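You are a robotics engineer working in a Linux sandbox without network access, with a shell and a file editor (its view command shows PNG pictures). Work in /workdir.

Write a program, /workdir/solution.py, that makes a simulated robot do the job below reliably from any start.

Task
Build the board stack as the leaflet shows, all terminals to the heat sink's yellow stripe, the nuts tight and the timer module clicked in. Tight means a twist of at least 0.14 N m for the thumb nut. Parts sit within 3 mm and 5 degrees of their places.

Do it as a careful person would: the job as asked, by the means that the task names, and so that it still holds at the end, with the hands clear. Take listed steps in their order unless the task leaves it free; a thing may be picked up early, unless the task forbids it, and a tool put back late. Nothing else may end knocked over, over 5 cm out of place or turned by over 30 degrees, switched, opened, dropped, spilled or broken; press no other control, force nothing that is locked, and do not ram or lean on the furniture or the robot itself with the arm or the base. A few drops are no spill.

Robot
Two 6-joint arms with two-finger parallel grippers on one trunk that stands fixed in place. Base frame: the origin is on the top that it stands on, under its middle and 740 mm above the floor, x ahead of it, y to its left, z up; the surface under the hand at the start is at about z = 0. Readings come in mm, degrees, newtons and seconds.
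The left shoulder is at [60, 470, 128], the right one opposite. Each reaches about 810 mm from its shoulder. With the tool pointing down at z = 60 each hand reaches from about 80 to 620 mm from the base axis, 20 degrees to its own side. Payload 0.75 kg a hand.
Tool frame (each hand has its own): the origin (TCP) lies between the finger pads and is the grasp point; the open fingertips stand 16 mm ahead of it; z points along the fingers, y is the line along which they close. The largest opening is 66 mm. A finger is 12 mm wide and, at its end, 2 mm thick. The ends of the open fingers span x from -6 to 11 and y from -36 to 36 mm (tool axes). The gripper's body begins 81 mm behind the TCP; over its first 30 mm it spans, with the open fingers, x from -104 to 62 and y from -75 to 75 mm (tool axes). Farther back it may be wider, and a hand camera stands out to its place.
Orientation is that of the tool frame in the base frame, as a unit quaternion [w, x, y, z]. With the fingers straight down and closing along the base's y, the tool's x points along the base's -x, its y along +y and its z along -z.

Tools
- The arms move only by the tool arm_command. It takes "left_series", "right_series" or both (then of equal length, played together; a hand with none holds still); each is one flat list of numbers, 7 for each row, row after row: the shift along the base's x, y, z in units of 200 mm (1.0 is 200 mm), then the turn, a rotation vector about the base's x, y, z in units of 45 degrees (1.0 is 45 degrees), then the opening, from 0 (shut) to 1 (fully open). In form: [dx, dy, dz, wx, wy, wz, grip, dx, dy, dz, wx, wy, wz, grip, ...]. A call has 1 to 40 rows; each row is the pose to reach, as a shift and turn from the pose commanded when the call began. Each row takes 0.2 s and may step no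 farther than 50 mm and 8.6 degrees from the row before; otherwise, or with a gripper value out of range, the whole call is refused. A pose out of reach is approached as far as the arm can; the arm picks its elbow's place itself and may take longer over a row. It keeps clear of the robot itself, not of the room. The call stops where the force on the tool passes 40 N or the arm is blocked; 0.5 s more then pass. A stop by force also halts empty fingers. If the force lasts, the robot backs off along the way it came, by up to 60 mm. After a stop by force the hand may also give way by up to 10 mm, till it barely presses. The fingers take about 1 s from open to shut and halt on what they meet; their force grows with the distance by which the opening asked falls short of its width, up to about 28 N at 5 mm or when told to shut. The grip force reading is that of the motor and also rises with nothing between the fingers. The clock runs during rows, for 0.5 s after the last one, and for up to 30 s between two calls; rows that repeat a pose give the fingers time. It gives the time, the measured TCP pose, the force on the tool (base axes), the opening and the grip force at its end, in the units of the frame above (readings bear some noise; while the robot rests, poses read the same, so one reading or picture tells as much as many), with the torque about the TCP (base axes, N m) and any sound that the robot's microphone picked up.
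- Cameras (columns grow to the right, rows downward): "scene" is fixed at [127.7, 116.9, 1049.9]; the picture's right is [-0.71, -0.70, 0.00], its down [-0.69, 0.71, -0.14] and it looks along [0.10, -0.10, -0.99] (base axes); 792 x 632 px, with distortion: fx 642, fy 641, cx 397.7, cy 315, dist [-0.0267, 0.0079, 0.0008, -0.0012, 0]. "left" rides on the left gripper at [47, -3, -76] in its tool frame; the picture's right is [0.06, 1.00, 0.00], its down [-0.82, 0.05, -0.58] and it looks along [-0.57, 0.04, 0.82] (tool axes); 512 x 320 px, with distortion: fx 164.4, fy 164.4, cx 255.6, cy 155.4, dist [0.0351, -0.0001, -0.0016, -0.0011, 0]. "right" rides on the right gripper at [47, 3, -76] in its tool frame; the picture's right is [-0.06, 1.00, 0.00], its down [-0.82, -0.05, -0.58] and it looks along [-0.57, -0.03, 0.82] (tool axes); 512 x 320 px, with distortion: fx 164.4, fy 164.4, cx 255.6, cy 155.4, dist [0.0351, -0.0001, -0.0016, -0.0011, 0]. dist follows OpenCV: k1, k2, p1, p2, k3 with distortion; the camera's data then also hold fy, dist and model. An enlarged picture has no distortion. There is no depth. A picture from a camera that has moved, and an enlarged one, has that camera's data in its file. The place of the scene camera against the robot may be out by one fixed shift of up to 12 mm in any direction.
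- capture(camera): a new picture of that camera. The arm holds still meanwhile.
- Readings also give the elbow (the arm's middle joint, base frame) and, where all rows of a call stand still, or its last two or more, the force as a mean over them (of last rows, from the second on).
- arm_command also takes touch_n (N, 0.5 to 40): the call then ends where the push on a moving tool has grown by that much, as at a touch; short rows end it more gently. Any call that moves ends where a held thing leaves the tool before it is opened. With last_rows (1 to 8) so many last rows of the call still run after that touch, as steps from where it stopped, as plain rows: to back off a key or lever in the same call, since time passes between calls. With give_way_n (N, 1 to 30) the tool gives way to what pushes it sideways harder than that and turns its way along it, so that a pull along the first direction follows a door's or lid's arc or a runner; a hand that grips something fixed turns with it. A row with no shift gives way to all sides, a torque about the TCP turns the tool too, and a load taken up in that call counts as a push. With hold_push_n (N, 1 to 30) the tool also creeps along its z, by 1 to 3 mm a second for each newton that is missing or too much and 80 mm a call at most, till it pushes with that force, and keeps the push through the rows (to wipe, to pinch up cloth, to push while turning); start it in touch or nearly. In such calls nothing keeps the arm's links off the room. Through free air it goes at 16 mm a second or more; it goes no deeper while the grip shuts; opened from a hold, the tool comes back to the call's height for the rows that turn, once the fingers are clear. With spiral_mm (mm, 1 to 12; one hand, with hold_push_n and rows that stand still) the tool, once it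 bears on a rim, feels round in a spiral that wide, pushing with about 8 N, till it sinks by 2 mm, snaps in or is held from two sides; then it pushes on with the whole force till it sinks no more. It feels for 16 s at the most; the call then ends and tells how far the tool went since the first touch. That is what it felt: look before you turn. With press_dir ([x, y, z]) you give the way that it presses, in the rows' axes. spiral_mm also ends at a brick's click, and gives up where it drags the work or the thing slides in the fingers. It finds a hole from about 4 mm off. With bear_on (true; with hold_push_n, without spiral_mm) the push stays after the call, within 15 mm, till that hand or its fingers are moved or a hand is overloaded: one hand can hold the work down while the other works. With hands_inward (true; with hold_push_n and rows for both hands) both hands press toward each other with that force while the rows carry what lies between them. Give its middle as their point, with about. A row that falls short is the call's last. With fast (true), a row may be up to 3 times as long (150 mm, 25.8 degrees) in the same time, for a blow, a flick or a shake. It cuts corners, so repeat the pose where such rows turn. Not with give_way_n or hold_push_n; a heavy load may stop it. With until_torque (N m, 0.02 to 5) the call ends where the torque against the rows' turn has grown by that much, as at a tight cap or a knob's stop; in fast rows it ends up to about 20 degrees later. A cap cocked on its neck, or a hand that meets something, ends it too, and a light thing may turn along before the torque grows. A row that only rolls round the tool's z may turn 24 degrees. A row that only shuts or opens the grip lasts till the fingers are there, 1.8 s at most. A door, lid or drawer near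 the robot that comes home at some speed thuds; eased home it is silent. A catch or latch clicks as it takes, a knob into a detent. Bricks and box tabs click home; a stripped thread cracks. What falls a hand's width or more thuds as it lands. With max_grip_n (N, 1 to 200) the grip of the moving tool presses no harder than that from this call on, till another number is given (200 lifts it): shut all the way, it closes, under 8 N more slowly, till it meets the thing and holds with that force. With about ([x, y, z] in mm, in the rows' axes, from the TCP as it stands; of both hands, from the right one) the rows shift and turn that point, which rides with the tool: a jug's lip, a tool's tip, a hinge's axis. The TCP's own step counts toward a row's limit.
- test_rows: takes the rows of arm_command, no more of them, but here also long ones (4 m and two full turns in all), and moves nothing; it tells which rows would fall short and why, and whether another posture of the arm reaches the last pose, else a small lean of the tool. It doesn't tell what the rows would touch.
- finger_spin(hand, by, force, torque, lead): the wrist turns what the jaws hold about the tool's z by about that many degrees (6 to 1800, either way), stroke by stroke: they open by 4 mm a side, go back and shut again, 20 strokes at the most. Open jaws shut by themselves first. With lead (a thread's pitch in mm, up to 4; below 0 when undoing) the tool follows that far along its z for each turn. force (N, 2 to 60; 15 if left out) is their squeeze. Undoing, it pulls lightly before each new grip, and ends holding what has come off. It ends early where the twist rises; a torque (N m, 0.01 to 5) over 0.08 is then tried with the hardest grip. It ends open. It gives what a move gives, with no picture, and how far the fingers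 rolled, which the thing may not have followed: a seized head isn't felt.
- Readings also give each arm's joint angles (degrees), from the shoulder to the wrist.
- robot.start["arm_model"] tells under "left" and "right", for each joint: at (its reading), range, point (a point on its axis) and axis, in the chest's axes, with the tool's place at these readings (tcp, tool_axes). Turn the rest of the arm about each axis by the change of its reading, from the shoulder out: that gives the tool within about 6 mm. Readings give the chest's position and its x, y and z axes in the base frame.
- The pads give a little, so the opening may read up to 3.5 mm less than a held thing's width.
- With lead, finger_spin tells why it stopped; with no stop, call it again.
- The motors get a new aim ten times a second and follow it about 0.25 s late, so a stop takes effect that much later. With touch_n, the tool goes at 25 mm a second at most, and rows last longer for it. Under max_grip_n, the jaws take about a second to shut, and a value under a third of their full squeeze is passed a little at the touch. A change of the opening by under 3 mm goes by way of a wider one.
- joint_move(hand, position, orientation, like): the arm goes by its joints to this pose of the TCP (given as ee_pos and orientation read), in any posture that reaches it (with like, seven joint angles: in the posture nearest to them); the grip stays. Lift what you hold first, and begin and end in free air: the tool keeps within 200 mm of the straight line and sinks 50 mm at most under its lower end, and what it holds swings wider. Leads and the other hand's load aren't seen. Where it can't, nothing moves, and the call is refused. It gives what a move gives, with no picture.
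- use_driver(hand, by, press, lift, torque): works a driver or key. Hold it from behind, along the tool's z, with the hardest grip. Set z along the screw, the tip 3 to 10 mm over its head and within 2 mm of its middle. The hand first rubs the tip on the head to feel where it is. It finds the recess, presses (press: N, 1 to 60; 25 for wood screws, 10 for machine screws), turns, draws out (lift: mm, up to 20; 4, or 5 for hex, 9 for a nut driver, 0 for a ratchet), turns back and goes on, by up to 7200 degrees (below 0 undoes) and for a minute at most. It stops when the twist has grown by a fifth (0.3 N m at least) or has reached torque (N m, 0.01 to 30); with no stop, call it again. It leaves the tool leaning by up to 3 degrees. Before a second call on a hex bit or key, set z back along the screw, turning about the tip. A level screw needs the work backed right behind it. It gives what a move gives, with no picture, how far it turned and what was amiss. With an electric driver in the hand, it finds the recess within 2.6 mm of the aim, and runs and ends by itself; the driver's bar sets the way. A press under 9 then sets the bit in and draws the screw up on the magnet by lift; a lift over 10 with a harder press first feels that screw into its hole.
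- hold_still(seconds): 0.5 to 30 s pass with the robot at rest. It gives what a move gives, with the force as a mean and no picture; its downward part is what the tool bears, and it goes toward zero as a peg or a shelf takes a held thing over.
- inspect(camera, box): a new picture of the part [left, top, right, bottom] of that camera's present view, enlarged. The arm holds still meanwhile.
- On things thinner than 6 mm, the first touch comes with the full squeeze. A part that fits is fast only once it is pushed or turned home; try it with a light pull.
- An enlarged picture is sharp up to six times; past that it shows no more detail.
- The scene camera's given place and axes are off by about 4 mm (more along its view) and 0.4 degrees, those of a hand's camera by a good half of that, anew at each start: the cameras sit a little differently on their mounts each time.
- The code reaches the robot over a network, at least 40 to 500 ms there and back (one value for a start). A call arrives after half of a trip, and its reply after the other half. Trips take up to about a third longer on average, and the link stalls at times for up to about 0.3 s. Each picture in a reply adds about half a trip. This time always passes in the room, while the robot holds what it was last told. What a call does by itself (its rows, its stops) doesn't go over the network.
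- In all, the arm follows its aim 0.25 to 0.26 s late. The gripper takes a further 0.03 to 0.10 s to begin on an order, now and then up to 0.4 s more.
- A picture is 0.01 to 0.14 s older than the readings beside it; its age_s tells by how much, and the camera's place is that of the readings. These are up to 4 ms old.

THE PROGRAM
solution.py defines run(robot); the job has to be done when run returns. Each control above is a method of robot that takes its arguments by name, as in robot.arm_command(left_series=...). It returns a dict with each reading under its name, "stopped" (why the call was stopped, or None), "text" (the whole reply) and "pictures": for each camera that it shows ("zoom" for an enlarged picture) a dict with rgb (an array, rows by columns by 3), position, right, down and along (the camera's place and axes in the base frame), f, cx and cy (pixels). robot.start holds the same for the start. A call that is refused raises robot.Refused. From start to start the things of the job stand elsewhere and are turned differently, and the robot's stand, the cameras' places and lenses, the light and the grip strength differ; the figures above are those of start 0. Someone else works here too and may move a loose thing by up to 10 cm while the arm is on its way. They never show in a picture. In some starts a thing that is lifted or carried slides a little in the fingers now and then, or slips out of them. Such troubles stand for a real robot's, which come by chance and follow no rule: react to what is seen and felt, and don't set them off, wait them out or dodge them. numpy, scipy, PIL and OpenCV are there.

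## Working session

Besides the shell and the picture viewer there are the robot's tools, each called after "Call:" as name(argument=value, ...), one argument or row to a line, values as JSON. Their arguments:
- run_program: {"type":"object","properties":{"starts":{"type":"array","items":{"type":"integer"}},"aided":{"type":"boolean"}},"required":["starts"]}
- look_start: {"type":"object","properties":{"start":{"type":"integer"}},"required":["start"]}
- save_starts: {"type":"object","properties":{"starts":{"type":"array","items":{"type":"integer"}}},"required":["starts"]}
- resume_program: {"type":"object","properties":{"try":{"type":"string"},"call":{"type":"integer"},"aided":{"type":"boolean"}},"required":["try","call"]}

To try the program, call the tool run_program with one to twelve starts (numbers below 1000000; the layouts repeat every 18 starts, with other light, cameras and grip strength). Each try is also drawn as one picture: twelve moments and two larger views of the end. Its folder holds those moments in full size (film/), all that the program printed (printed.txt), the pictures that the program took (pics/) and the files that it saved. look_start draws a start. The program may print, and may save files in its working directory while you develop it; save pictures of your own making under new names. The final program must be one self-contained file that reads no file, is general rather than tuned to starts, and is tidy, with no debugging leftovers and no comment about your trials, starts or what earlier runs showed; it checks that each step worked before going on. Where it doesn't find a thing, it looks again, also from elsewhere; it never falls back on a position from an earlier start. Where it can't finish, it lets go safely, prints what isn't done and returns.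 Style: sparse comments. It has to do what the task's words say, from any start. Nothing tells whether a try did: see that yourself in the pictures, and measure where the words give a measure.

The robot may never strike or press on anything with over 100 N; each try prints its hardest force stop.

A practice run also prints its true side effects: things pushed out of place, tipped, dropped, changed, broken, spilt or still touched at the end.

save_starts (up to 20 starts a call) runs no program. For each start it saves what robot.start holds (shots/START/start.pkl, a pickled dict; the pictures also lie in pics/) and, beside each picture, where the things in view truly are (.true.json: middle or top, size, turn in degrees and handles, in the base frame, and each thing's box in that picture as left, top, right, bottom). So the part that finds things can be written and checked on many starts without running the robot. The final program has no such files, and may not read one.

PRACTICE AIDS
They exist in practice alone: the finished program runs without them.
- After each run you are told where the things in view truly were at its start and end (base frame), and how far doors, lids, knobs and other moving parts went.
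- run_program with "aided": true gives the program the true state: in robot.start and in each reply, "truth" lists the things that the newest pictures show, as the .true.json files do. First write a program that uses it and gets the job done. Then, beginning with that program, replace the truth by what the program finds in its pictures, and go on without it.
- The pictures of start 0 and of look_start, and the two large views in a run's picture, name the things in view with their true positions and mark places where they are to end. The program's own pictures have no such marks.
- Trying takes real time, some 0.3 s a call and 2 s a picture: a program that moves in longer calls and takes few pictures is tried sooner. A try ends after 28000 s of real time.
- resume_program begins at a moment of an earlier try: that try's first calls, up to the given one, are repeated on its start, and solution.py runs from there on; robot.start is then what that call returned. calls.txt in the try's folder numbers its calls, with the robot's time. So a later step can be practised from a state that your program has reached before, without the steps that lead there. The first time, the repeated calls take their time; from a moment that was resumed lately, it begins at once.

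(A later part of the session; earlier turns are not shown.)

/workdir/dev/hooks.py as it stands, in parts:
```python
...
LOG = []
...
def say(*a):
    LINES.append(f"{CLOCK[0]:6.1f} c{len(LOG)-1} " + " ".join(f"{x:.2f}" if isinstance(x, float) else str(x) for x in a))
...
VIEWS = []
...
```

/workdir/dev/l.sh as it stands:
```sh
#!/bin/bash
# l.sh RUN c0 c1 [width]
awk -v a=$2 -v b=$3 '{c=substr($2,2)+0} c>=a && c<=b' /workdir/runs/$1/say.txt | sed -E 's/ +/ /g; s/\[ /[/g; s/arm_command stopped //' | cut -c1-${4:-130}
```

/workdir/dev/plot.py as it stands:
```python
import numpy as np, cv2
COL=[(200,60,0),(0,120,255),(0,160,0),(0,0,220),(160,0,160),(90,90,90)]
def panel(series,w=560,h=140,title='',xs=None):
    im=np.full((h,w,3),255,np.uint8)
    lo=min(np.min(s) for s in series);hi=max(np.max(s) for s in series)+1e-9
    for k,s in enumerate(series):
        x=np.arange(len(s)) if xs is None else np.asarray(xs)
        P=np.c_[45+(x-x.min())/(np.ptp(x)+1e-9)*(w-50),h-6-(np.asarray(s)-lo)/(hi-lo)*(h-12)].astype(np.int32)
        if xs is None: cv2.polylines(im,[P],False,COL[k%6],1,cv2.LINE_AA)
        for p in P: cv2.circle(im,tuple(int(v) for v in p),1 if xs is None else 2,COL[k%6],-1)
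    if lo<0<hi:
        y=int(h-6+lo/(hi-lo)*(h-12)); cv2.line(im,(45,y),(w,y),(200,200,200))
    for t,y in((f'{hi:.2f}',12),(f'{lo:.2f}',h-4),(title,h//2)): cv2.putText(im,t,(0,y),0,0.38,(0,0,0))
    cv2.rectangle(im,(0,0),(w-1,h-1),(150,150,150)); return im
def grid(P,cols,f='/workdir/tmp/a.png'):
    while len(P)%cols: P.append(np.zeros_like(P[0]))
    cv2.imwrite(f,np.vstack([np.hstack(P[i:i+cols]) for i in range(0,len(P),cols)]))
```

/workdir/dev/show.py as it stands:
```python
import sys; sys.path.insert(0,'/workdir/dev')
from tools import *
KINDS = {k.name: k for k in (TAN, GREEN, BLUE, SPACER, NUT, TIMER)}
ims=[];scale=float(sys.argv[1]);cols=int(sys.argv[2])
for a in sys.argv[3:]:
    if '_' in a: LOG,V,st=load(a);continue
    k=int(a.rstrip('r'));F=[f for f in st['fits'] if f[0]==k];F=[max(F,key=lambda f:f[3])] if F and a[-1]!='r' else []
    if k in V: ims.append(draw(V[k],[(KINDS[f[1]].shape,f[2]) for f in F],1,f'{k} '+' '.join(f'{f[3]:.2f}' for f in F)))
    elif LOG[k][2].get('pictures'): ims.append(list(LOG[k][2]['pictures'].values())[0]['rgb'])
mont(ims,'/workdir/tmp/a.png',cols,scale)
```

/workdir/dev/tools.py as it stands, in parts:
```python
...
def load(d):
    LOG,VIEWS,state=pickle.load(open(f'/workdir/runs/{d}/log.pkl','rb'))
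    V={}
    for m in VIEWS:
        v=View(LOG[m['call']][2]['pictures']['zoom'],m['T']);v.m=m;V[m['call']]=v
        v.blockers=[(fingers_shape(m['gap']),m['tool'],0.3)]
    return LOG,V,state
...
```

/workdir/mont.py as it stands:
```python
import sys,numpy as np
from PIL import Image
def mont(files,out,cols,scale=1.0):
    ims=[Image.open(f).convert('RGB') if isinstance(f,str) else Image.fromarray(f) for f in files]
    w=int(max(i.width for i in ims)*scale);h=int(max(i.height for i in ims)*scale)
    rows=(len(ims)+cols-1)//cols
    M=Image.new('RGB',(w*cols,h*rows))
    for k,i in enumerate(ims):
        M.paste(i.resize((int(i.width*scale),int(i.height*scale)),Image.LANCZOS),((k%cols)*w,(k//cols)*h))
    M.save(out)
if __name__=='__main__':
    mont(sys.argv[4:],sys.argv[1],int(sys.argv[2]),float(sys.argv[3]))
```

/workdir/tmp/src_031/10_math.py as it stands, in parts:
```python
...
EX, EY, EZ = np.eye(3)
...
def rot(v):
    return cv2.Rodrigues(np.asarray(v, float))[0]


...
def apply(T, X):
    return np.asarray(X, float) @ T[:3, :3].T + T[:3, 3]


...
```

```bash
cd /workdir; sed -i "s/^wrap_method(Arm, 'bend'.*$//" dev/hooks.py; sed -i 's/| cut -c1/| grep -v BEND | cut -c1/' dev/l.sh; dev/l.sh 031_start48 545 600 150; echo; dev/l.sh 031_start51 505 552 150
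```

```text
 950.2 c550 twist 0.25 [-0.11, 0.12, 0.13, 0.08, 0.17, 0.18, 0.26, 0.26, 0.24, 0.3] 32.90 18.80
 951.2 c551 grip 26.80 -> 26.50 0.00
 952.4 c552 glide [-0. 0.5 -5.6 0.7 0.3 0.6] F [0.4, -1.0, -2.6] gap 26.50
 952.4 c553 confirmed [0.37 1.45 0.97 0.17 -0.22 0. ] 0.97/101 0.99/103
 952.4 c553 DONE 12 thumb nut
 952.4 c553 STEP 13 thumb nut (63, 22, 93.60000000000001)
 955.1 c554 move left [304. 418. 210.] [-0.24 2.46 0.68 -0.06 -0.26 0.4 ]
 955.1 c555 SCENE
 955.1 c555 saw tim[368. -215.] thu[142. -161.]
 955.1 c555 plan thumb nut [142. -161. 9.] right 0.89 leans 0 0 [268. -62. 109.]
 960.6 c557 grip 66.00 -> 66.10 0.20
 960.6 c557 move right [143. -158. 79.] [-0.89 -0.79 -1.53 -0.09 -0.17 0.45]
 960.6 c558 saw thu[138. -159.]
 960.6 c558 fit_part thumb nut 0.92 96 [137.8 -160.1 7.5] yaw 0.0 tilt 0.2 TRUTH thumb nut [151.0, -171.0, 7.0] yaw 40.0 tilt 0
 960.6 c558 examined [137.8 -160.1 7.5] yaw 0.0 tilt 0.2 TRUTH thumb nut [151.0, -171.0, 7.0] yaw 40.0 tilt 0
 960.6 c558 plan thumb nut [138. -160. 7.] right 0.89 leans 0 0 [268. -62. 109.]
 962.2 c559 grip 34.00 -> 33.90 0.10
 963.5 c560 move right [138. -158. 49.] [-0.86 -0.1 -0.1 0.25 0.26 0.2 ]
 965.9 c561 settle [-0.3 0.2 -0.4 0.2 -0. 0. ] elbow 112
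 965.9 c562 saw thu[138. -160.]
 965.9 c562 examined [138. -160.2 7.2] yaw 0.0 tilt 0.1 0.94/97 TRUTH thumb nut [151.0, -171.0, 7.0] yaw 40.0 tilt 0
 967.6 c563 glide [-0.9 0.1 0. 0. 0.2 0.1] F [0.9, 0.4, 2.1] gap 33.90
 968.8 c564 grip 0.00 -> 18.70 33.20
 970.4 c565 glide [0.3 0.3 -1.1 0. -0.1 -0.3] F [0.6, 1.4, -4.1] gap 18.70
 975.5 c566 move right [269. -63. 158.] [1.42 0.89 0.75 0.28 -0.35 -0.07]
 975.5 c567 held [2.77 -0.05 15.86] tilt 0.52 z 142.67 1.00/93 1.00/93 1.00/92 1.00/92 1.00/92
 975.5 c568 pinpoint [0. 0. 0. 0. 0. 0.]
 978.8 c569 settle [-0.3 0.6 1. 0. -0. 0.2] elbow 69
 980.4 c570 glide [1. 0.6 2.8 0.2 -0.1 -0. ] F [0.4, 2.5, 11.6] gap 18.60
 980.4 c571 held [2.23 0.01 15.69] tilt 5.87 z 100.39 0.91/85 0.99/93 0.98/92 0.98/94 0.96/89 
 985.2 c572 roll [273.24 -66.27 116.21] Tz 0.02 gap 18.20 TRUTH thumb nut [284.0, -71.0, 101.0] yaw -141.0 tilt 1
 985.2 c573 held [2.56 -0.01 15.08] tilt 1.20 z 100.86 0.86/71 1.00/86 1.00/86 0.75/65 0.99/86 
 990.8 c574 STOPPED in row 17 (right hand): the held thing left the tool; the commanded pose is now the measured one
 990.8 c574 TROUBLE Slip('the thumb nut has fallen') 
 993.6 c576 glide [0.2 -1. -4.1 -0.6 0.4 -0.2] F [0.5, -0.9, -3.0] gap 0.00
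 997.9 c577 move right [304. -418. 210.] [0.27 -1.97 0.14 0.52 -0.59 -0.43]
 997.9 c578 SCENE
 997.9 c578 saw tim[368. -214.] thu[314. -154.]
 997.9 c578 newcomers thumb nut [318. -163.] [319. -22.] [309. -21.] [267. -21.]
1003.5 c580 grip 66.00 -> 65.60 0.10
1003.5 c580 move left [255. 74. 195.] [-1.29 -0.48 -0.63 -0.35 0.46 0.1 ]
1003.5 c581 saw
1003.5 c581 fit_part thumb nut 0.65 77 [224.8 68.4 111.1] yaw 86.0 tilt 89.2 TRUTH thumb nut [235.0, 53.0, 94.0] yaw -98.0 tilt 0
1009.4 c582 move left [253. 74. 261.] [-0.44 0.85 -1.82 -0.42 0.52 0.37]
1009.4 c583 saw spa[290. -124.]
1011.7 c584 move left [236. 103. 245.] [0.48 -0.01 -4.77 0.06 0.13 0.12]
1011.7 c585 saw
1011.7 c585 fit_part thumb nut 1.00 80 [227.2 62.9 97.9] yaw 0.0 tilt 0.2 TRUTH thumb nut [235.0, 53.0, 94.0] yaw -98.0 tilt 0
1011.7 c585 examined [227.2 62.9 97.9] yaw 0.0 tilt 0.2 TRUTH thumb nut [235.0, 53.0, 94.0] yaw -98.0 tilt 0
1011.7 c585 plan thumb nut [227. 63. 98.] right 8.53 leans 0 0 [268. -62. 109.]
1014.5 c586 move left [304. 418. 210.] [0.45 0.36 -1.06 0.08 0.04 0.51]
1020.5 c588 grip 66.00 -> 66.10 0.00
1020.5 c588 move right [219. 42. 168.] [-0.51 -1.32 -1.7 -0.3 -0.25 -0.12]
1020.5 c589 saw
1020.5 c589 examined [227.3 62.2 95.2] yaw 0.0 tilt 0.2 1.00/71 TRUTH thumb nut [235.0, 53.0, 94.0] yaw -98.0 tilt 0
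1020.5 c589 plan thumb nut [227. 62. 95.] right 8.08 leans 0 0 [268. -62. 109.]
1022.1 c590 grip 34.00 -> 34.10 0.10
1023.4 c591 move right [225. 60. 137.] [1.65 -1.6 1.24 -0. -0.11 -0.35]
1025.8 c592 settle [1.5 -2.1 -3.5 -0.5 -0.1 -0.4] elbow 29
1025.8 c593 saw
1025.8 c593 examined [227.2 62.2 94.3] yaw 0.0 tilt 0.1 1.00/69 TRUTH thumb nut [235.0, 53.0, 94.0] yaw -98.0 tilt 0
1027.4 c594 glide [-0.8 -1.5 -3.4 -0.8 0.4 -0. ] F [4.2, 10.3, 0.4] gap 34.10
1034.7 c597 settle [0.8 -0.4 -1.4 -0.3 -0.1 -0.1] elbow 34
1035.9 c598 grip 0.00 -> 18.40 33.50
1037.5 c599 glide [-0.6 -0.4 -21.8 -2.1 1.2 -0.4] F [0.0, 1.3, -10.5] gap 19.40
1039.5 c600 move right [269. -63. 158.] [-7.38 9.07 37.03 5.31 -1.91 0.71]

 934.6 c505 glide [-0.1 0.5 -3. 0.3 0.2 0.4] F [0.0, 1.3, -2.2] gap 26.60
 934.6 c506 confirmed [0.45 0.6 1.18 -0.06 -0.92 0. ] 0.99/103 0.98/102
 934.6 c506 DONE 12 thumb nut
 934.6 c506 STEP 13 thumb nut (63, 22, 93.60000000000001)
 937.4 c507 move left [305. 418. 210.] [0.37 3.05 3.36 0.08 -0.72 0.57]
 937.4 c508 SCENE
 937.4 c508 saw tim[395. -36.] thu[520. -182.]
 937.4 c508 plan thumb nut [467. -303. 9.] right 1.86 leans 0 0 [322. -25. 109.]
 942.6 c510 grip 66.00 -> 65.30 0.10
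 942.6 c510 move right [469. -302. 79.] [3.58 0.35 1.76 -0.15 -0.36 0.62]
 942.6 c511 saw thu[466. -304.]
 942.6 c511 fit_part thumb nut 0.90 93 [465.6 -303.7 5.5] yaw 0.0 tilt 0.1 TRUTH thumb nut [476.0, -302.0, 7.0] yaw 151.0 tilt 0
 942.6 c511 examined [465.6 -303.7 5.5] yaw 0.0 tilt 0.1 TRUTH thumb nut [476.0, -302.0, 7.0] yaw 151.0 tilt 0
 942.6 c511 plan thumb nut [466. -304. 6.] right 1.81 leans 0 0 [322. -25. 109.]
 944.3 c512 grip 34.00 -> 33.40 0.10
 945.7 c513 move right [468. -302. 48.] [-0.03 -1.29 -1.21 -0.04 0.34 0.07]
 948.2 c514 settle [0.2 -0.1 -0.3 -0.2 0.3 0.2] elbow 79
 948.2 c515 saw thu[466. -304.]
 948.2 c515 examined [465.4 -303.5 6. ] yaw 0.0 tilt 0.1 1.00/104 TRUTH thumb nut [476.0, -302.0, 7.0] yaw 151.0 tilt 0
 950.0 c516 glide [-1.4 -0.5 -1.1 0.1 0.3 0.2] F [0.6, 0.8, 2.8] gap 33.40
 951.2 c517 grip 0.00 -> 18.60 33.10
 952.9 c518 glide [-1.3 -0.5 -3.9 -0.4 1.1 -0. ] F [-0.6, -0.8, -3.7] gap 18.60
 959.2 c519 move right [321. -24. 158.] [2.03 1.9 2.51 0.82 -0.94 0.12]
 959.2 c520 held [0.93 0.06 14.75] tilt 0.34 z 145.72 1.00/92 1.00/92 1.00/93 1.00/93 0.99/92
 959.2 c521 pinpoint [0. 0. 0. 0. 0. 0.]
 962.6 c522 settle [0.1 -0.7 0.6 0. -0.4 0.2] elbow 46
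 964.3 c523 glide [1.7 0.7 3. 0.7 -0.5 -0.4] F [4.0, 7.0, 12.7] gap 18.60
 964.3 c524 held [1.05 0.06 14.21] tilt 1.90 z 100.84 0.99/94 0.98/93 0.99/94 1.00/95 0.99/94
 968.6 c525 roll [325.09 -23.38 115.2 ] Tz 0.04 gap 18.60 TRUTH thumb nut [335.0, -22.0, 101.0] yaw 21.0 tilt 0
 968.6 c526 held [1.22 0.08 13.94] tilt 1.86 z 101.02 0.95/91 0.97/91 0.97/92 0.98/92 0.98/93 
 973.7 c527 STOPPED in row 17 (right hand): the held thing left the tool; the commanded pose is now the measured one
 973.7 c527 TROUBLE Slip('the thumb nut has fallen') 
 976.6 c529 glide [-2.4 -0.2 -2.2 -0.4 0.6 -0. ] F [-1.3, -2.2, -2.6] gap 0.00
 980.1 c530 move right [305. -418. 210.] [-1.09 0.66 1.08 0.39 -0.64 -0.25]
 980.1 c531 SCENE
 980.1 c531 saw tim[395. -36.] thu[367. 37.] thu[521. -182.]
 980.1 c531 newcomers thumb nut [369. 181.] [322. 184.] [312. 178.] [372. 43.]
 986.3 c533 grip 66.00 -> 66.10 0.00
 986.3 c533 move right [357. -58. 177.] [0.46 3.46 2.13 0.53 -0.68 -0.73]
 986.3 c534 saw
 986.3 c534 fit_part thumb nut 0.95 100 [321.4 -22. 100.3] yaw 0.0 tilt 0.2 TRUTH thumb nut [329.0, -22.0, 100.0] yaw 113.0 tilt 0
 986.3 c534 examined [321.4 -22. 100.3] yaw 0.0 tilt 0.2 TRUTH thumb nut [329.0, -22.0, 100.0] yaw 113.0 tilt 0
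 986.3 c534 plan thumb nut [321. -22. 100.] right 4.00 leans 0 0 [322. -25. 109.]
 990.4 c535 move right [319. -21. 170.] [-1.29 1.16 -1.82 0.05 -0.07 -0.02]
 990.4 c536 saw
 990.4 c536 examined [320.6 -22.5 100.8] yaw 0.0 tilt 0.2 0.90/94 TRUTH thumb nut [329.0, -22.0, 100.0] yaw 113.0 tilt 0
 990.4 c536 plan thumb nut [321. -22. 101.] right 3.05 leans 0 0 [322. -25. 109.]
 992.1 c537 grip 34.00 -> 33.90 0.10
 993.4 c538 move right [318. -21. 143.] [-1.2 1.26 -8.11 -0.66 0.43 0.11]
 995.9 c539 settle [-1.4 0.5 -1.6 -0.2 0.3 -0.2] elbow 43
 995.9 c540 saw
 995.9 c540 examined [320.6 -22.4 100.2] yaw -0.0 tilt 0.2 0.99/103 TRUTH thumb nut [329.0, -22.0, 100.0] yaw 113.0 tilt 0
 997.7 c541 glide [-0.4 -0.5 -3. -0.2 0.1 0. ] F [2.6, 6.2, 1.5] gap 33.90
 999.0 c542 grip 0.00 -> 18.70 32.90
1000.6 c543 glide [-3.7 1.2 -7.1 -0.8 0.6 0.5] F [-5.4, -8.7, -10.0] gap 18.30
1003.5 c544 move right [321. -24. 158.] [2.22 -1.4 -4.52 -0.49 0.04 -0.33]
1003.5 c545 held [1.1 0.12 12.98] tilt 25.53 z 140.22 0.53/46 0.58/49 0.49/43 0.57/48 0.57/52 
1003.5 c546 pinpoint [0. 0. 0. 0. 0. 0.]
1003.5 c546 TROUBLE Trouble('the thumb nut sits askew in the fingers') 
1007.8 c548 glide [-0.7 -0.8 -6. -0.7 0.3 -0.1] F [-5.1, -10.5, -9.0] gap 18.30
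1010.8 c549 move right [425. -233. 49.] [1.12 0.25 1.93 0.58 -0.36 0.11]
1010.8 c550 held [0.04 0.08 9.84] tilt 3.08 z 41.42 0.50/54 0.54/56 0.45/49 0.95/94 0.41/47 
```

```bash
cd /workdir; python3 dev/show.py 0.7 3 031_start48 568r 571 573 031_start51 521r 524 526; cat dev/nuts.py; grep -c "pinpoint" runs/0{28,30,31}*/say.txt | head -40 | tr '\n' ' '; echo; grep "pinpoint \[0. 0. 0." runs/0{28,30,31}*/say.txt
```

```text
import sys,glob,re,pickle,numpy as np
for d in sorted(glob.glob(f'/workdir/runs/{sys.argv[1]}*')):
    L=open(d+'/say.txt').read().split('\n');LOG,_,_=pickle.load(open(d+'/log.pkl','rb'));out=[];nut=False
    for l in L:
        if ' STEP ' in l:
            nut='nut' in l
            if nut: out.append('|')
        if not nut: continue
        if ' held ' in l:
            z=float(l.split(' z ')[1].split()[0]);c=int(l.split()[1][1:])
            if 90<z<110:
                t=[t['centre'][2] for t in LOG[c][2].get('truth',[]) if t['name']=='thumb nut' and t['centre'][2]>96]
                out.append(f"{101-z:.1f}({101-t[0]:.0f})" if t else f"{101-z:.1f}")
        if ' roll ' in l: out.append('R')
        if 'TROUBLE Tr' in l or 'TROUBLE Sl' in l: out.append('!')
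    print(d.split('start')[1],*out)
runs/028_start21/say.txt:5 runs/028_start22/say.txt:5 runs/028_start23/say.txt:8 runs/028_start28/say.txt:5 runs/028_start31/say.txt:5 runs/028_start35/say.txt:6 runs/028_start36/say.txt:5 runs/028_start37/say.txt:5 runs/028_start38/say.txt:6 runs/028_start42/say.txt:6 runs/028_start44/say.txt:6 runs/028_start47/say.txt:5 runs/030_start21/say.txt:0 runs/030_start39/say.txt:4 runs/030_start40/say.txt:7 runs/030_start41/say.txt:5 runs/030_start43/say.txt:5 runs/030_start45/say.txt:0 runs/031_start39/say.txt:5 runs/031_start41/say.txt:5 runs/031_start45/say.txt:6 runs/031_start46/say.txt:4 runs/031_start48/say.txt:5 runs/031_start49/say.txt:4 runs/031_start50/say.txt:0 runs/031_start51/say.txt:6 
runs/028_start22/say.txt:1060.3 c533   pinpoint [0. 0. 0. 0. 0. 0.]
runs/028_start23/say.txt: 602.8 c305   pinpoint [0. 0. 0. 0. 0. 0.]
runs/028_start23/say.txt: 614.8 c312   pinpoint [0. 0. 0. 0. 0. 0.]
runs/028_start23/say.txt: 810.1 c382   pinpoint [0. 0. 0. 0. 0. 0.]
runs/028_start23/say.txt:1150.7 c503   pinpoint [0. 0. 0. 0. 0. 0.]
runs/028_start23/say.txt:1342.3 c565   pinpoint [0. 0. 0. 0. 0. 0.]
runs/028_start31/say.txt: 515.9 c304   pinpoint [0. 0. 0. 0. 0. 0.]
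runs/028_start31/say.txt: 844.1 c432   pinpoint [0. 0. 0. 0. 0. 0.]
runs/028_start35/say.txt:1282.7 c578   pinpoint [0. 0. 0. 0. 0. 0.]
runs/028_start36/say.txt: 468.5 c309   pinpoint [0. 0. 0. 0. 0. 0.]
runs/028_start36/say.txt: 605.0 c363   pinpoint [0. 0. 0. 0. 0. 0.]
runs/028_start37/say.txt: 461.9 c307   pinpoint [0. 0. 0. 0. 0. 0.]
runs/028_start37/say.txt: 630.4 c380   pinpoint [0. 0. 0. 0. 0. 0.]
runs/028_start38/say.txt: 527.9 c271   pinpoint [0. 0. 0. 0. 0. 0.]
runs/028_start38/say.txt:1089.2 c505   pinpoint [0. 0. 0. 0. 0. 0.]
runs/028_start42/say.txt:1115.1 c586   pinpoint [0. 0. 0. 0. 0. 0.]
runs/028_start44/say.txt: 782.3 c430   pinpoint [0. 0. 0. 0. 0. 0.]
runs/028_start44/say.txt: 923.0 c486   pinpoint [0. 0. 0. 0. 0. 0.]
runs/028_start44/say.txt: 929.3 c492   pinpoint [0. 0. 0. 0. 0. 0.]
runs/030_start40/say.txt: 515.7 c345   pinpoint [0. 0. 0. 0. 0. 0.]
runs/030_start43/say.txt: 887.7 c588   pinpoint [0. 0. 0. 0. 0. 0.]
runs/030_start43/say.txt:1491.6 c850   pinpoint [0. 0. 0. 0. 0. 0.]
runs/031_start41/say.txt: 358.8 c227   pinpoint [0. 0. 0. 0. 0. 0.]
runs/031_start41/say.txt: 750.8 c464   pinpoint [0. 0. 0. 0. 0. 0.]
runs/031_start41/say.txt: 892.6 c529   pinpoint [0. 0. 0. 0. 0. 0.]
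runs/031_start41/say.txt:1150.4 c655   pinpoint [0. 0. 0. 0. 0. 0.]
runs/031_start48/say.txt: 700.2 c446   pinpoint [0. 0. 0. 0. 0. 0.]
runs/031_start48/say.txt: 975.5 c568   pinpoint [0. 0. 0. 0. 0. 0.]
runs/031_start48/say.txt:1039.5 c602   pinpoint [0. 0. 0. 0. 0. 0.]
runs/031_start48/say.txt:1087.7 c627   pinpoint [0. 0. 0. 0. 0. 0.]
runs/031_start49/say.txt: 757.8 c458   pinpoint [0. 0. 0. 0. 0. 0.]
runs/031_start49/say.txt:1047.7 c583   pinpoint [0. 0. 0. 0. 0. 0.]
runs/031_start51/say.txt: 612.8 c371   pinpoint [0. 0. 0. 0. 0. 0.]
runs/031_start51/say.txt: 807.1 c458   pinpoint [0. 0. 0. 0. 0. 0.]
runs/031_start51/say.txt: 959.2 c521   pinpoint [0. 0. 0. 0. 0. 0.]
runs/031_start51/say.txt:1003.5 c546   pinpoint [0. 0. 0. 0. 0. 0.]
runs/031_start51/say.txt:1057.3 c575   pinpoint [0. 0. 0. 0. 0. 0.]
runs/031_start51/say.txt:1174.1 c639   pinpoint [0. 0. 0. 0. 0. 0.]
```

View /workdir/tmp/a.png

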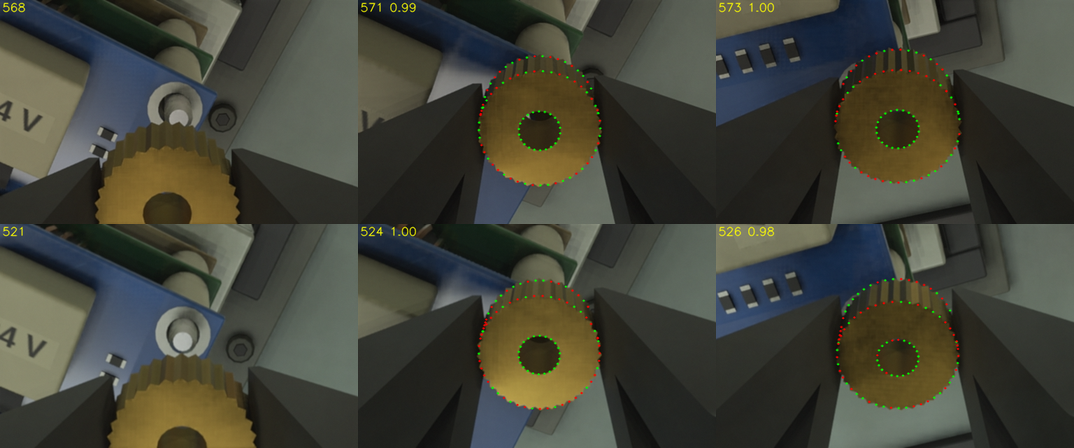

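```bash
cd /workdir; for r in 028 030 031; do python3 dev/nuts.py $r; done; grep -h "pinpoint" runs/0{28,30,31}*/say.txt | grep -v "\[0. 0. 0\." | sed -E 's/ +/ /g; s/\[ /[/' | awk '{print $4,$5,$6}' | tr -d '[' | python3 -c "
import sys,numpy as np
X=np.array([[float(v) for v in l.split()[-3:]] for l in sys.stdin if len(l.split())==3 and 'pin' not in l]);print(len(X),X.mean(0),X.std(0),np.percentile(np.hypot(X[:,0],X[:,1]),[50,90,100]))"
```

```text
21 | 0.9(1) R 2.0(2) | 1.0(1) R 1.6(2) | 1.5(1) R 2.5(2) | 1.3(1) R 2.0(2)
22 | 1.0(1) R 1.9(2) | 0.9(1) R 1.8(2) | 0.9(1) R 1.6(2) | 0.6(1) R 1.3(2)
23 | 0.1(0) 1.0(1) R 1.6(2) | 1.2(1) R 2.0(2) | 1.1(1) R 1.8(2) | -0.3(0) -1.1(-1) -0.2(0) -0.2(0) R 1.3(1)
28 | 0.6(1) R 2.0(2) | 1.1(1) R 2.0(2) | 1.0(1) R 2.1(2) | 1.2(1) R 2.2(2)
31 | 1.2(1) R 2.1(2) | 1.5(1) R 2.6(2) | 1.2(1) R 2.2(2) | 1.2(1) R 2.0(2)
35 | 0.8(1) R 1.8(2) | -0.2(0) 0.7(1) R 1.9(2) | 1.1(1) R 2.0(2) | 1.2(1) R 1.9(2)
36 | 1.0(1) R 1.9(2) | 1.3(1) R 2.0(2) | 0.7(1) R 2.0(2) | 0.5(1) R 1.8(2)
37 | 0.9(1) R 1.8(2) | 1.2(1) R 2.0(2) | 0.8(1) R 1.8(2) | 0.8(1) R 1.8(2)
21
39 | 0.8(1) R 1.9(2) | 1.4(1) R 2.1(2) | 1.0(1) R 2.1(2) | ! 1.4(1) R 2.4(2)
40 | 1.2(1) R 2.2(2) | 1.1(1) R -1.0(-1) R 1.0(1) R 0.1(0) R 0.7(1) R 0.7(1) R 1.0(1) R 2.0(2) | 0.8(1) R 2.0(2) | ! 1.0(1) R 1.9(2)
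41 | 1.4(1) R 2.3(2) | 1.7(1) R 2.5(2) | 1.1(1) R 2.0(2) | ! 2.7(-2) R 6.9(1) ! 0.7(1) R 1.6(2)
39 | -0.3(0) R 1.5(2) | 1.2(1) R 1.7(2) | 0.9(1) R 2.2(2) | ! 1.3(1) R 2.3(2)
41 | 1.6(1) R 1.9(2) | 1.3(1) R 2.2(2) | 1.3(1) R 2.0(2) | ! 0.3(0) R 1.6(1)
45 | ! 1.5(1) R 1.9(2) | 1.2(1) R 1.7(2) | ! 0.9(1) R 2.0(2) | ! 1.2(1) R 1.9(2)
46 | 0.9(1) R 1.7(2) | 1.1(1) R 1.6(2) | ! 0.8(1) R 1.9(2) | 0.2(0) R 1.6(1)
85 [-0.26941176 -0.15364706 -0.07270588] [0.66797033 0.73754417 0.2182626 ] [0.93520051 1.51555075 1.93775643]Traceback (most recent call last):
  File "/workdir/dev/nuts.py", line 10, in <module>
    z=float(l.split(' z ')[1].split()[0]);c=int(l.split()[1][1:])
            ~~~~~~~~~~~~~~^^^
IndexError: list index out of range
Traceback (most recent call last):
  File "/workdir/dev/nuts.py", line 10, in <module>
    z=float(l.split(' z ')[1].split()[0]);c=int(l.split()[1][1:])
            ~~~~~~~~~~~~~~^^^
IndexError: list index out of range
Traceback (most recent call last):
  File "/workdir/dev/nuts.py", line 10, in <module>
    z=float(l.split(' z ')[1].split()[0]);c=int(l.split()[1][1:])
            ~~~~~~~~~~~~~~^^^
IndexError: list index out of range
```

```bash
cd /workdir; cat > tmp/pp.py <<'E'
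import sys; sys.path.insert(0,'/workdir/dev')
from tools import *
import re
out=[]
for d in sorted(glob.glob('/workdir/runs/02[68]*')+glob.glob('/workdir/runs/03*')):
    if not os.path.exists(d+'/say.txt'): continue
    L=open(d+'/say.txt').read().split('\n'); LOG,VIEWS,st=pickle.load(open(d+'/log.pkl','rb')); M={m['call']:m for m in VIEWS}
    at=None
    for l in L:
        if ' STEP ' in l: at=eval(l[l.index('('):]); name=l.split(' STEP ')[1].split('(')[0]
        if ' pinpoint ' in l and 'nut' in name:
            c=int(l.split()[1][1:]); m=M[c]
            out.append(dict(run=d.split('/')[-1],call=c,m=m,pic=LOG[c][2]['pictures']['zoom'],sink=st['sink'],at=at,old=l.split('pinpoint')[1]))
pickle.dump(out,open('/workdir/tmp/pp.pkl','wb'));print(len(out))
E
python3 tmp/pp.py
```

```text
157
```

```bash
cd /workdir; cat dev/sab.py; grep -n "SAB" runs/031_start48/say.txt runs/031_start51/say.txt; sed -i "s/if ' held ' in l:/if '  held ' in l:/" dev/nuts.py;  for r in 028 030 031; do python3 dev/nuts.py $r | tail -4; done; dev/l.sh 030_start40 0 2000 140 | grep -A22 -B6 "z 102.0" | head -60
```

```text
_play, _approaches = Arm.play, Job.approaches
SAB = dict(rng=None, todo=None, armed=False)
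def approaches(self, arm, tool, goal, entry):
    if SAB['rng'] is None:
        rng = SAB['rng'] = np.random.default_rng(int(abs(self.world.sink[0, 3]) * 1000))
        SAB['todo'] = {int(rng.choice([0, 5, 10])), int(rng.choice([1, 2, 3, 4])), int(rng.choice([6, 7, 8, 9])), int(rng.choice([11, 12, 13, 14])), 15}
    step = max(SNAPS)
    if step in SAB['todo']:
        SAB['todo'].discard(step); SAB['armed'] = True
    return _approaches(self, arm, tool, goal, entry)
def play(self, qs, opening=None, **options):
    if SAB['armed'] and self.held and options.get('fast'):
        SAB['armed'] = False
        k = int(SAB['rng'].uniform(0.1, 0.85) * len(qs))
        say('SABOTAGE', self.held.kind.name, k, len(qs))
        _play(self, qs, [0] * k + [min(self.gap + 8, 66)] * (len(qs) - k), **options)
        return self.grip(0)
    return _play(self, qs, opening, **options)
Arm.play, Job.approaches = play, approaches
runs/031_start48/say.txt:199: 193.6 c134 SABOTAGE spacer 5 9
runs/031_start48/say.txt:264: 259.6 c178 SABOTAGE green board 3 19
runs/031_start48/say.txt:440: 431.8 c281 SABOTAGE spacer 5 7
runs/031_start51/say.txt:155: 172.3 c109 SABOTAGE spacer 3 6
runs/031_start51/say.txt:379: 424.1 c260 SABOTAGE spacer 6 13
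runs/031_start51/say.txt:475: 530.3 c324 SABOTAGE blue board 2 10
38 | ! 0.8(1) R 1.7(2) | 1.1(1) R 1.8(2) | 0.8(0) R 2.4(2) | 1.2(1) R 2.1(2)
42 | 1.0(1) R 1.9(2) | 1.3(1) R 2.1(2) | -0.0(0) 0.5(1) R 1.5(2) | 0.9(1) R 1.8(2)
44 | 0.7(1) R 1.4(2) | 0.4(1) R 1.6(2) | 0.8(1) R 2.0(2) | 0.0(0) 0.8(1) R 2.0(2)
47 | 1.3(1) R 1.7(2) | 1.3(1) R 2.2(2) | 0.8(1) R 1.6(2) | 0.7(1) R 1.7(2)
40 | 1.2(1) R 2.2(2) | 1.1(1) R -1.0(-1) R 1.0(1) R 0.1(0) R 0.7(1) R 0.7(1) R 1.0(1) R 2.0(2) | 0.8(1) R 2.0(2) | ! 1.0(1) R 1.9(2)
41 | 1.4(1) R 2.3(2) | 1.7(1) R 2.5(2) | 1.1(1) R 2.0(2) | ! 2.7(-2) R 6.9(1) ! 0.7(1) R 1.6(2)
43 | ! -3.3(-3) R 1.1(1) | -6.8(-6) ! 1.0(1) R 1.9(2) | 1.3(1) R 2.7(2) | 1.4(1) R 2.7(2) ! ! ! ! !
45
48 | 1.2(1) R 2.2(2) | 1.2(1) R 1.7(2) | 0.6(0) R 0.1(0) ! ! ! ! !
49 | 1.5(1) R 1.9(2) | ! 1.2(1) R 2.2(2) | 1.3(1) R 2.2(2) | -0.1(0) R 1.8(2)
50
51 | 0.9(1) R 1.7(2) | 1.2(1) R 2.0(2) | 0.2(0) R -0.0(0) ! ! 1.7(2) R 6.0 ! 4.0(4) R 7.9 !
 699.7 c418 held [1.62 -0.01 14.82] tilt 0.49 z 140.97 1.00/90 1.00/90 0.99/89 0.99/89 0.99/89
 699.7 c419 pinpoint [0.67 -0.15 -0. 0. 0. 0. ]
 705.3 c421 settle [-0.4 0.3 -1.1 -0.1 0.2 -0.2] elbow 38
 706.7 c422 glide [-0.7 -0.1 2.4 0. -0.1 -0.1] F [1.2, 9.7, 6.0] gap 18.40
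 706.7 c423 held [2.13 -0.03 14.96] tilt 0.75 z 99.91 1.00/90 1.00/90 1.00/90 1.00/90 1.00/90
 710.9 c424 roll [173.58 48.87 116.98] Tz 0.03 gap 18.40 TRUTH thumb nut [187.0, 51.0, 102.0] yaw -98.0 tilt 1
 710.9 c425 held [2.12 -0.05 15.05] tilt 1.32 z 102.00 0.97/86 0.97/86 0.99/88 0.98/87 0.97/87
 715.3 c426 roll [171.34 49.71 115.69] Tz 0.02 gap 18.40 TRUTH thumb nut [186.0, 52.0, 101.0] yaw -140.0 tilt 0
 716.6 c427 glide [1. -0.6 -0.9 -0.3 0. -0.2] F [-2.7, -10.4, -3.5] gap 18.40
 716.6 c428 held [2.17 -0.05 15.1 ] tilt 1.05 z 142.37 1.00/90 1.00/90 1.00/90 1.00/90 1.00/90
 716.6 c429 pinpoint [0.45 -1.5 -0. 0. 0. 0. ]
 722.2 c431 settle [-0.4 0.7 -0.8 0.1 0.1 -0.2] elbow 38
 723.6 c432 glide [-0.6 1.1 2.3 0.7 0. -0.1] F [-0.4, 0.5, -0.7] gap 18.40
 723.6 c433 held [2.39 -0.06 14.98] tilt 1.11 z 100.05 1.00/90 0.99/89 1.00/90 0.99/89 0.99/89
 727.8 c434 roll [173.09 48.47 115.61] Tz 0.03 gap 18.40 TRUTH thumb nut [187.0, 51.0, 101.0] yaw -98.0 tilt 1
 727.8 c435 held [2.44 -0.07 14.91] tilt 1.53 z 100.90 0.97/87 0.96/86 0.98/88 0.96/85 0.98/89
 732.2 c436 roll [171.44 49.7 115.6 ] Tz 0.00 gap 18.40 TRUTH thumb nut [187.0, 52.0, 101.0] yaw -139.0 tilt 0
 733.6 c437 glide [1.1 -0.5 -2.3 -0. 0.1 0.1] F [-2.5, -10.8, -3.6] gap 18.40
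 733.6 c438 held [2.49 -0.06 15.05] tilt 1.41 z 140.95 1.00/89 1.00/89 1.00/90 1.00/89 1.00/90
 733.6 c439 pinpoint [0.75 -1.52 -0. 0. 0. 0. ]
 736.7 c440 settle [0. 0.1 -0.9 -0.1 0. 0.2] elbow 38
 738.1 c441 glide [-1.7 1.3 2.7 0.2 0.3 0.2] F [1.7, 9.9, 0.2] gap 18.40
 738.1 c442 held [2.76 -0.06 15.11] tilt 1.68 z 100.27 1.00/89 1.00/89 1.00/89 1.00/89 0.99/89
 742.4 c443 roll [173.08 48.57 115.05] Tz 0.07 gap 18.40 TRUTH thumb nut [187.0, 52.0, 100.0] yaw -98.0 tilt 0
 742.4 c444 held [2.88 -0.08 14.98] tilt 1.58 z 100.35 0.99/89 0.99/89 0.99/89 0.98/88 0.99/89
 746.8 c445 roll [171.74 48.8 117.47] Tz 0.00 gap 18.40 TRUTH thumb nut [187.0, 51.0, 102.0] yaw -140.0 tilt 0
 748.2 c446 glide [-0.5 -0.7 -0.5 -0.2 0.2 -0.2] F [-2.2, -11.2, -4.2] gap 18.40
 748.2 c447 held [2.9 -0.05 15.25] tilt 1.60 z 142.42 1.00/89 1.00/89 1.00/89 1.00/89 1.00/89
 748.2 c448 pinpoint [0.98 -1.21 -0. 0. 0. 0. ]
```

```bash
cd /workdir; cat > tmp/ns.py <<'E'
import sys; sys.path.insert(0,'/workdir/dev')
from tools import *
import re
def vec(s): return np.array(s[s.index('[')+1:s.index(']')].split(),float)
rows=[]
for d in sorted(glob.glob('/workdir/runs/028*')+glob.glob('/workdir/runs/03*')):
    if not os.path.exists(d+'/say.txt'): continue
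    L=open(d+'/say.txt').read().split('\n'); LOG,VIEWS,st=pickle.load(open(d+'/log.pkl','rb')); M={m['call']:m for m in VIEWS}
    name='';line=''
    for l in L:
        if ' STEP ' in l: at=eval(l[l.index('('):]); name=l.split(' STEP ')[1].split('(')[0]; goal=apply(st['sink'],at)
        if 'nut' not in name: continue
        if len(l.split())<3: continue
        c=int(l.split()[1][1:]) if l.split()[1][1:].isdigit() else 0
        if ' pinpoint ' in l:
            if line: print(line)
            m=M[c];R=rot(EZ*m['q'][0]); 
            line=f"{d[-11:].replace('_start','/')} c{c} el{np.degrees(m['q'][2]):.0f} pp{(vec(l)[:3]@R)[:2].round(1)}";n=0
        if '  held ' in l and line:
            p=apply(M[c]['tool'],vec(l))
            if p[2]<110: line+=f" {np.r_[((p-goal)@R)[:2],101-p[2]].round(1)}"
        if ' roll ' in l: line+=' R'
        if 'confirmed' in l and line:
            print(re.sub(' +',' ',line+f" cf{(vec(l)[:3]@R)[:2].round(1)}").replace('[ ','[').replace(' ]',']')); line=''
E
python3 tmp/ns.py | awk 'NR%2==0 || /48|51|40 /' | cut -c1-110
```

```text
028/21 c376 el34 pp[1. -0.5] [0.2 -0.8 0.9] R [0.9 -0.1 1.6] cf[0.9 -0.]
028/21 c486 el77 pp[-0.4 0.5] [-0.3 -0.1 1.3] R [1. 0. 2.] cf[1.1 0.1]
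028/22 c363 el33 pp[0.5 -0.5] [0.4 -0.9 0.9] R [0.8 -0.4 1.8] cf[0.8 -0.7]
028/22 c479 el78 pp[-0.3 0.2] [0.3 -0.8 0.6] R [0.8 -0.5 1.3] cf[0.3 -0.4]
028/23 c312 el65 pp[0. 0.] [0.3 0.6 1.] R [0.6 0.8 1.6] cf[0.3 1.1]
028/23 c442 el40 pp[-1.6 1.] [-0.8 1.2 1.1] R [-1. 1. 1.8] cf[-0.9 0.7]
028/23 c503 el55 pp[0. 0.] [ 1.4  0.1 -0.2]
028/23 c511 el48 pp[0.4 0.6] [3.9 0.6 -0.2] R [0. 0.5 1.3] cf[-0.1 0.5]
028/28 c317 el38 pp[0.5 0.] [-0.2 0.3 0.6] R [0.7 0.5 2.] cf[0.6 0.2]
028/28 c447 el47 pp[-1.4 0.4] [-0.2 0.5 1.] R [-0.8 0.3 2.1] cf[-0.4 0.3]
028/31 c304 el62 pp[0. 0.] [-0.3 0.4 1.2] R [0.1 0.7 2.1] cf[-0.1 0.5]
028/31 c432 el67 pp[0. 0.] [0. -0. 1.3] R [0.4 -0.2 2.2] cf[0.4 -0.1]
028/35 c306 el39 pp[-0.7 -0.4] [-0.3 -0.4 0.8] R [0.6 0.1 1.8] cf[0.6 0.4]
028/35 c394 el49 pp[-0. 0.5] [0.2 0.3 0.7] R [0.7 0.4 1.9] cf[0.6 0.4]
028/35 c525 el58 pp[-1.2 -0.] [-1.3 -0.1 1.2] R [-0.9 -0.4 1.9] cf[-0.5 -0.]
028/36 c363 el76 pp[0. 0.] [0.5 -0.5 1.3] R [0.6 -0.3 2.] cf[0.7 -0.4]
028/36 c513 el42 pp[-0.4 -0.7] [0. -1.2 0.5] R [0.5 -1.5 1.9] cf[0.3 -1.4]
028/37 c380 el81 pp[0. 0.] [0.5 -0.5 1.2] R [1.1 -0. 2.] cf[1. -0.1]
028/37 c493 el56 pp[-1. -0.1] [-0.4 -1.1 0.8] R [0.4 -1.3 1.8] cf[0. -1.1]
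028/38 c447 el49 pp[-1.1 0.5] [-0.6 0.3 1.1] R [-0.6 0.6 1.8] cf[-0.3 0.4]
028/38 c505 el48 pp[0. 0.] [2.4 0.4 0.8] R [-0.1 -0.6 2.4] cf[0.2 -0.4]
028/38 c581 el57 pp[-0.2 -0.3] [1. -0.2 1.2] R [1.3 0.1 2.1] cf[1.1 0.4]
028/42 c377 el76 pp[-0.9 0.4] [-0.8 0.3 1.3] R [-0.6 0.2 2.1] cf[-0.6 0.1]
028/42 c455 el35 pp[-0.8 -1.4] [-0.3 -1. 0.5] R [0.2 -1. 1.5] cf[0. -1.1]
028/44 c312 el33 pp[0.7 -0.8] [0.8 0.1 0.7] R [1.4 0.2 1.4] cf[1.6 0.]
028/44 c374 el40 pp[0.9 -0.6] [1.3 -0.6 0.4] R [1.8 -0.5 1.6] cf[1.6 -0.6]
028/44 c430 el69 pp[0. 0.] [0. 0.5 0.8] R [0.2 0.3 2.] cf[0.5 0.6]
028/44 c486 el76 pp[0. 0.] [1.6 1.9 0. ]
028/44 c492 el76 pp[0. 0.] [0.3 0.5 0.8] R [0.7 0.5 2.] cf[0.8 0.6]
028/47 c423 el46 pp[-0.4 0.8] [-0.8 0.6 1.3] R [0.3 0.7 2.2] cf[0.6 0.6]
028/47 c483 el48 pp[-0.8 -0.1] [-0.6 -0.6 0.8] R [-0.2 -0.1 1.6] cf[-0.1 0.2]
028/47 c554 el55 pp[-1.2 -0.] [-0.5 -0.5 0.7] R [0.4 -0.2 1.7] cf[0.4 0.1]
030/39 c447 el34 pp[-0.2 -0.7] [-0. 0.4 1.4] R [0.3 0.3 2.1] cf[0.6 0.3]
030/39 c644 el77 pp[-1.2 -0.5] [-0.8 0.5 1.4] R [-0.6 0.6 2.4] cf[-0.4 0.7]
030/40 c345 el68 pp[0. 0.] [0.4 -0.9 1.1] R [1.3 0.3 2.2] cf[1. 0.4]
030/40 c419 el34 pp[ 0.  -0.7] [-0.6 -0.9  1.1] R [-1.5 -1.8 -1. ] R
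030/40 c429 el33 pp[-1.4 -0.8] [-1.  -0.8  0.9] R [-1.7 -1.5  0.1] R
030/40 c439 el34 pp[-1.3 -1.1] [-1.3 -0.9  0.7] R [-1.4 -1.   0.6] R
030/40 c448 el33 pp[-1. -1.2] [-1.1 -0.4 1.1] R [-0.3 -0.2 2.] cf[0.2 -0.2]
030/40 c527 el73 pp[-1.2 0.3] [-1.4 0.1 0.8] R [0.3 -0.5 2.] cf[0.4 -0.6]
030/40 c624 el78 pp[-0.7 0.7] [-1.2 -0. 1.] R [0.2 -0.2 1.9] cf[0.3 -0.3]
030/41 c374 el65 pp[-0.7 0.7] [-0.2 0.4 1.4] R [-0.3 0.7 2.3] cf[-0.2 0.9]
030/41 c515 el42 pp[-0.3 -0.5] [0.6 -0.3 1.1] R [0.7 -0.1 2.] cf[0.7 0.]
030/41 c592 el51 pp[-0.7  0.4] [0.7 1.4 2.7] R [-0.3  0.7  6.9] [-154.2 -243.5   61.5] [-135.3   78.5   64.6]
030/41 c657 el50 pp[-0.3 0.7] [0.6 0.4 0.7] R [0.6 0.3 1.6] cf[0.6 0.4]
030/43 c661 el80 pp[-0.7 -0.6] [ 1.  -2.9 -6.8] [-144.7  340.8   64.4]
030/43 c744 el51 pp[-0.2 0.4] [0.1 0.5 1.3] R [0.2 0.6 2.7] cf[0.3 0.5]
031/39 c393 el33 pp[0.5 0.3] [2. 2.4 -0.3] R [0.5 0.4 1.5] cf[0.4 0.4]
031/39 c530 el74 pp[-0.4 0.5] [0.4 0.7 0.9] R [0.2 0.8 2.1] cf[0.1 0.8]
031/41 c385 el65 pp[-0.8 0.5] [-0.3 0.4 1.6] R [-0.1 0.5 1.9] cf[0.1 0.7]
031/41 c529 el39 pp[0. 0.] [0.1 0.4 1.3] R [0.2 -0. 2.] cf[0.8 0.1]
031/45 c433 el38 pp[-1. -0.3] [0.5 0.5 1.5] R [0.5 1. 1.9] cf[0.6 0.6]
031/45 c682 el48 pp[-0.9 -0.7] [-0.2 -1. 0.9] R [-0.3 -0.9 2.] cf[-0.5 -1.2]
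031/46 c368 el38 pp[0. -0.1] [0.8 0.5 0.9] R [1.1 1. 1.7] cf[1. 0.9]
031/46 c566 el46 pp[-1.1 0.3] [-0.5 0.3 0.8] R [-0.3 0.3 1.9] cf[-0.4 0.2]
031/48 c446 el60 pp[0. 0.] [0.4 0.2 1.3] R [0.5 0.9 2.2] cf[0.3 0.6]
031/48 c503 el33 pp[0.3 -0.1] [0.4 -0.7 1.2] R [0.8 -0.4 1.7] cf[0.9 -0.3]
031/48 c568 el64 pp[0. 0.] [ 2.3 -0.3  0.6] R [ 3.5 -2.7  0.1]
031/48 c602 el63 pp[0. 0.]
031/49 c354 el60 pp[-0.7 0.3] [-0.6 0. 1.5] R [-0.1 0.3 1.9] cf[0.2 0.6]
031/49 c524 el67 pp[-0.9 0.2] [-1. 0.2 1.3] R [-0.1 -0.1 2.2] cf[0. -0.3]
031/51 c371 el65 pp[0. 0.] [0.5 -0.2 0.9] R [0.7 -0.7 1.7] cf[0.5 -0.]
031/51 c458 el72 pp[0. 0.] [0.2 -0.4 1.2] R [0.7 -0.1 1.9] cf[0.7 -0.3]
031/51 c521 el40 pp[0. 0.] [ 1.6 -2.6  0.2] R [ 2.2 -3.6 -0. ]
031/51 c546 el40 pp[0. 0.] [-129.7 -193.7   59.6]
031/51 c575 el39 pp[0. 0.] [ 1.1 -0.8  1.7] R [ 0.  -0.7  6. ]
```

```bash
cd /workdir; cat > tmp/t.py <<'E'
import pickle,sys
LOG,_,_=pickle.load(open(f'/workdir/runs/{sys.argv[1]}/log.pkl','rb'))
for c in range(int(sys.argv[2]),int(sys.argv[3])):
    n,k,r=LOG[c]
    h='left' if 'left_series' in k else 'right'
    print(c,n,r.get(h+'_ft_force'),r.get(h+'_ee_pos'),r.get('heard'),[(t['name'][:4],t['centre'],t['yaw'],t.get('tilt')) for t in r.get('truth',[]) if t['name'] in('heat sink','blue board') or 'nut' in t['name'] and t['centre'][2]>96])
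E
python3 tmp/t.py 030_start40 421 454 | sed 's/\.0//g' | grep -v inspect
```

```text
421 arm_command [-1.7, -7.5, -2.8] [180.4, 56.9, 123.2] None [('thum', [186, 52, 109], -149, 1), ('heat', [208, -10, 49], -91, 0)]
422 arm_command [1.2, 9.7, 6] [180.1, 56.5, 114.2] None [('thum', [187, 53, 100], -149, 0), ('heat', [208, -11, 49], -90, 0)]
424 arm_command [-2.3, -6.8, -6.1] [182, 55, 116.5] None [('thum', [187, 51, 102], -98, 1), ('heat', [209, -11, 51], -90, 1)]
426 arm_command [-2, -3.4, -2.4] [179.9, 55.5, 115.2] None [('thum', [186, 52, 101], -140, 0)]
427 arm_command [-2.7, -10.4, -3.5] [182.7, 55.2, 156.6] None [('thum', [189, 51, 142], -149, 0)]
430 arm_command [-1.8, -8.1, -2.8] [181.3, 54.1, 124.2] None [('thum', [188, 50, 110], -149, 1), ('heat', [208, -11, 49], -90, 0)]
431 arm_command [-0.9, -0.9, -0.1] [179.8, 55.7, 123.8] None [('thum', [187, 51, 109], -149, 1), ('heat', [208, -11, 49], -90, 0)]
432 arm_command [-0.4, 0.5, -0.7] [179.6, 56, 114.4] None [('thum', [186, 52, 100], -149, 0), ('heat', [209, -11, 49], -90, 0)]
434 arm_command [-1.7, -7.3, -5.3] [181.5, 54.6, 115.1] None [('thum', [187, 51, 101], -98, 1), ('heat', [209, -11, 50], -90, 1)]
436 arm_command [-1.6, -3.3, -1.9] [180, 55.5, 115.1] None [('thum', [187, 52, 101], -139, 0)]
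437 arm_command [-2.5, -10.8, -3.6] [182.8, 55.3, 155.2] None [('thum', [189, 51, 141], -149, 1)]
440 arm_command [1.5, 1.3, 0] [181.3, 54.9, 123.6] None [('thum', [188, 51, 109], -149, 1), ('heat', [209, -11, 49], -90, 0)]
441 arm_command [1.7, 9.9, 0.2] [179.6, 56.1, 114.7] None [('thum', [187, 52, 100], -149, 0), ('heat', [209, -11, 49], -90, 0)]
443 arm_command [-3.3, -3.6, -5] [181.5, 54.7, 114.5] None [('thum', [187, 52, 100], -98, 0), ('heat', [209, -11, 50], -90, 0)]
445 arm_command [-1.3, -6.8, -2.1] [180.3, 54.6, 116.9] None [('thum', [187, 51, 102], -140, 0)]
446 arm_command [-2.2, -11.2, -4.2] [181.2, 55.1, 157] None [('thum', [188, 52, 142], -149, 1)]
449 arm_command [0.9, 1.4, 1.2] [179.5, 54.2, 126.7] None [('thum', [187, 50, 112], -149, 0), ('heat', [209, -11, 49], -90, 0)]
450 arm_command [-0.6, 1, 8.3] [178.3, 55.4, 114.7] None [('thum', [186, 52, 100], -149, 0), ('heat', [208, -11, 49], -90, 0)]
452 arm_command [-0.1, -5.2, 2.5] [180.7, 55.1, 113.5] None [('thum', [186, 53, 99], -98, 0), ('heat', [208, -10, 49], -90, 0)]
```

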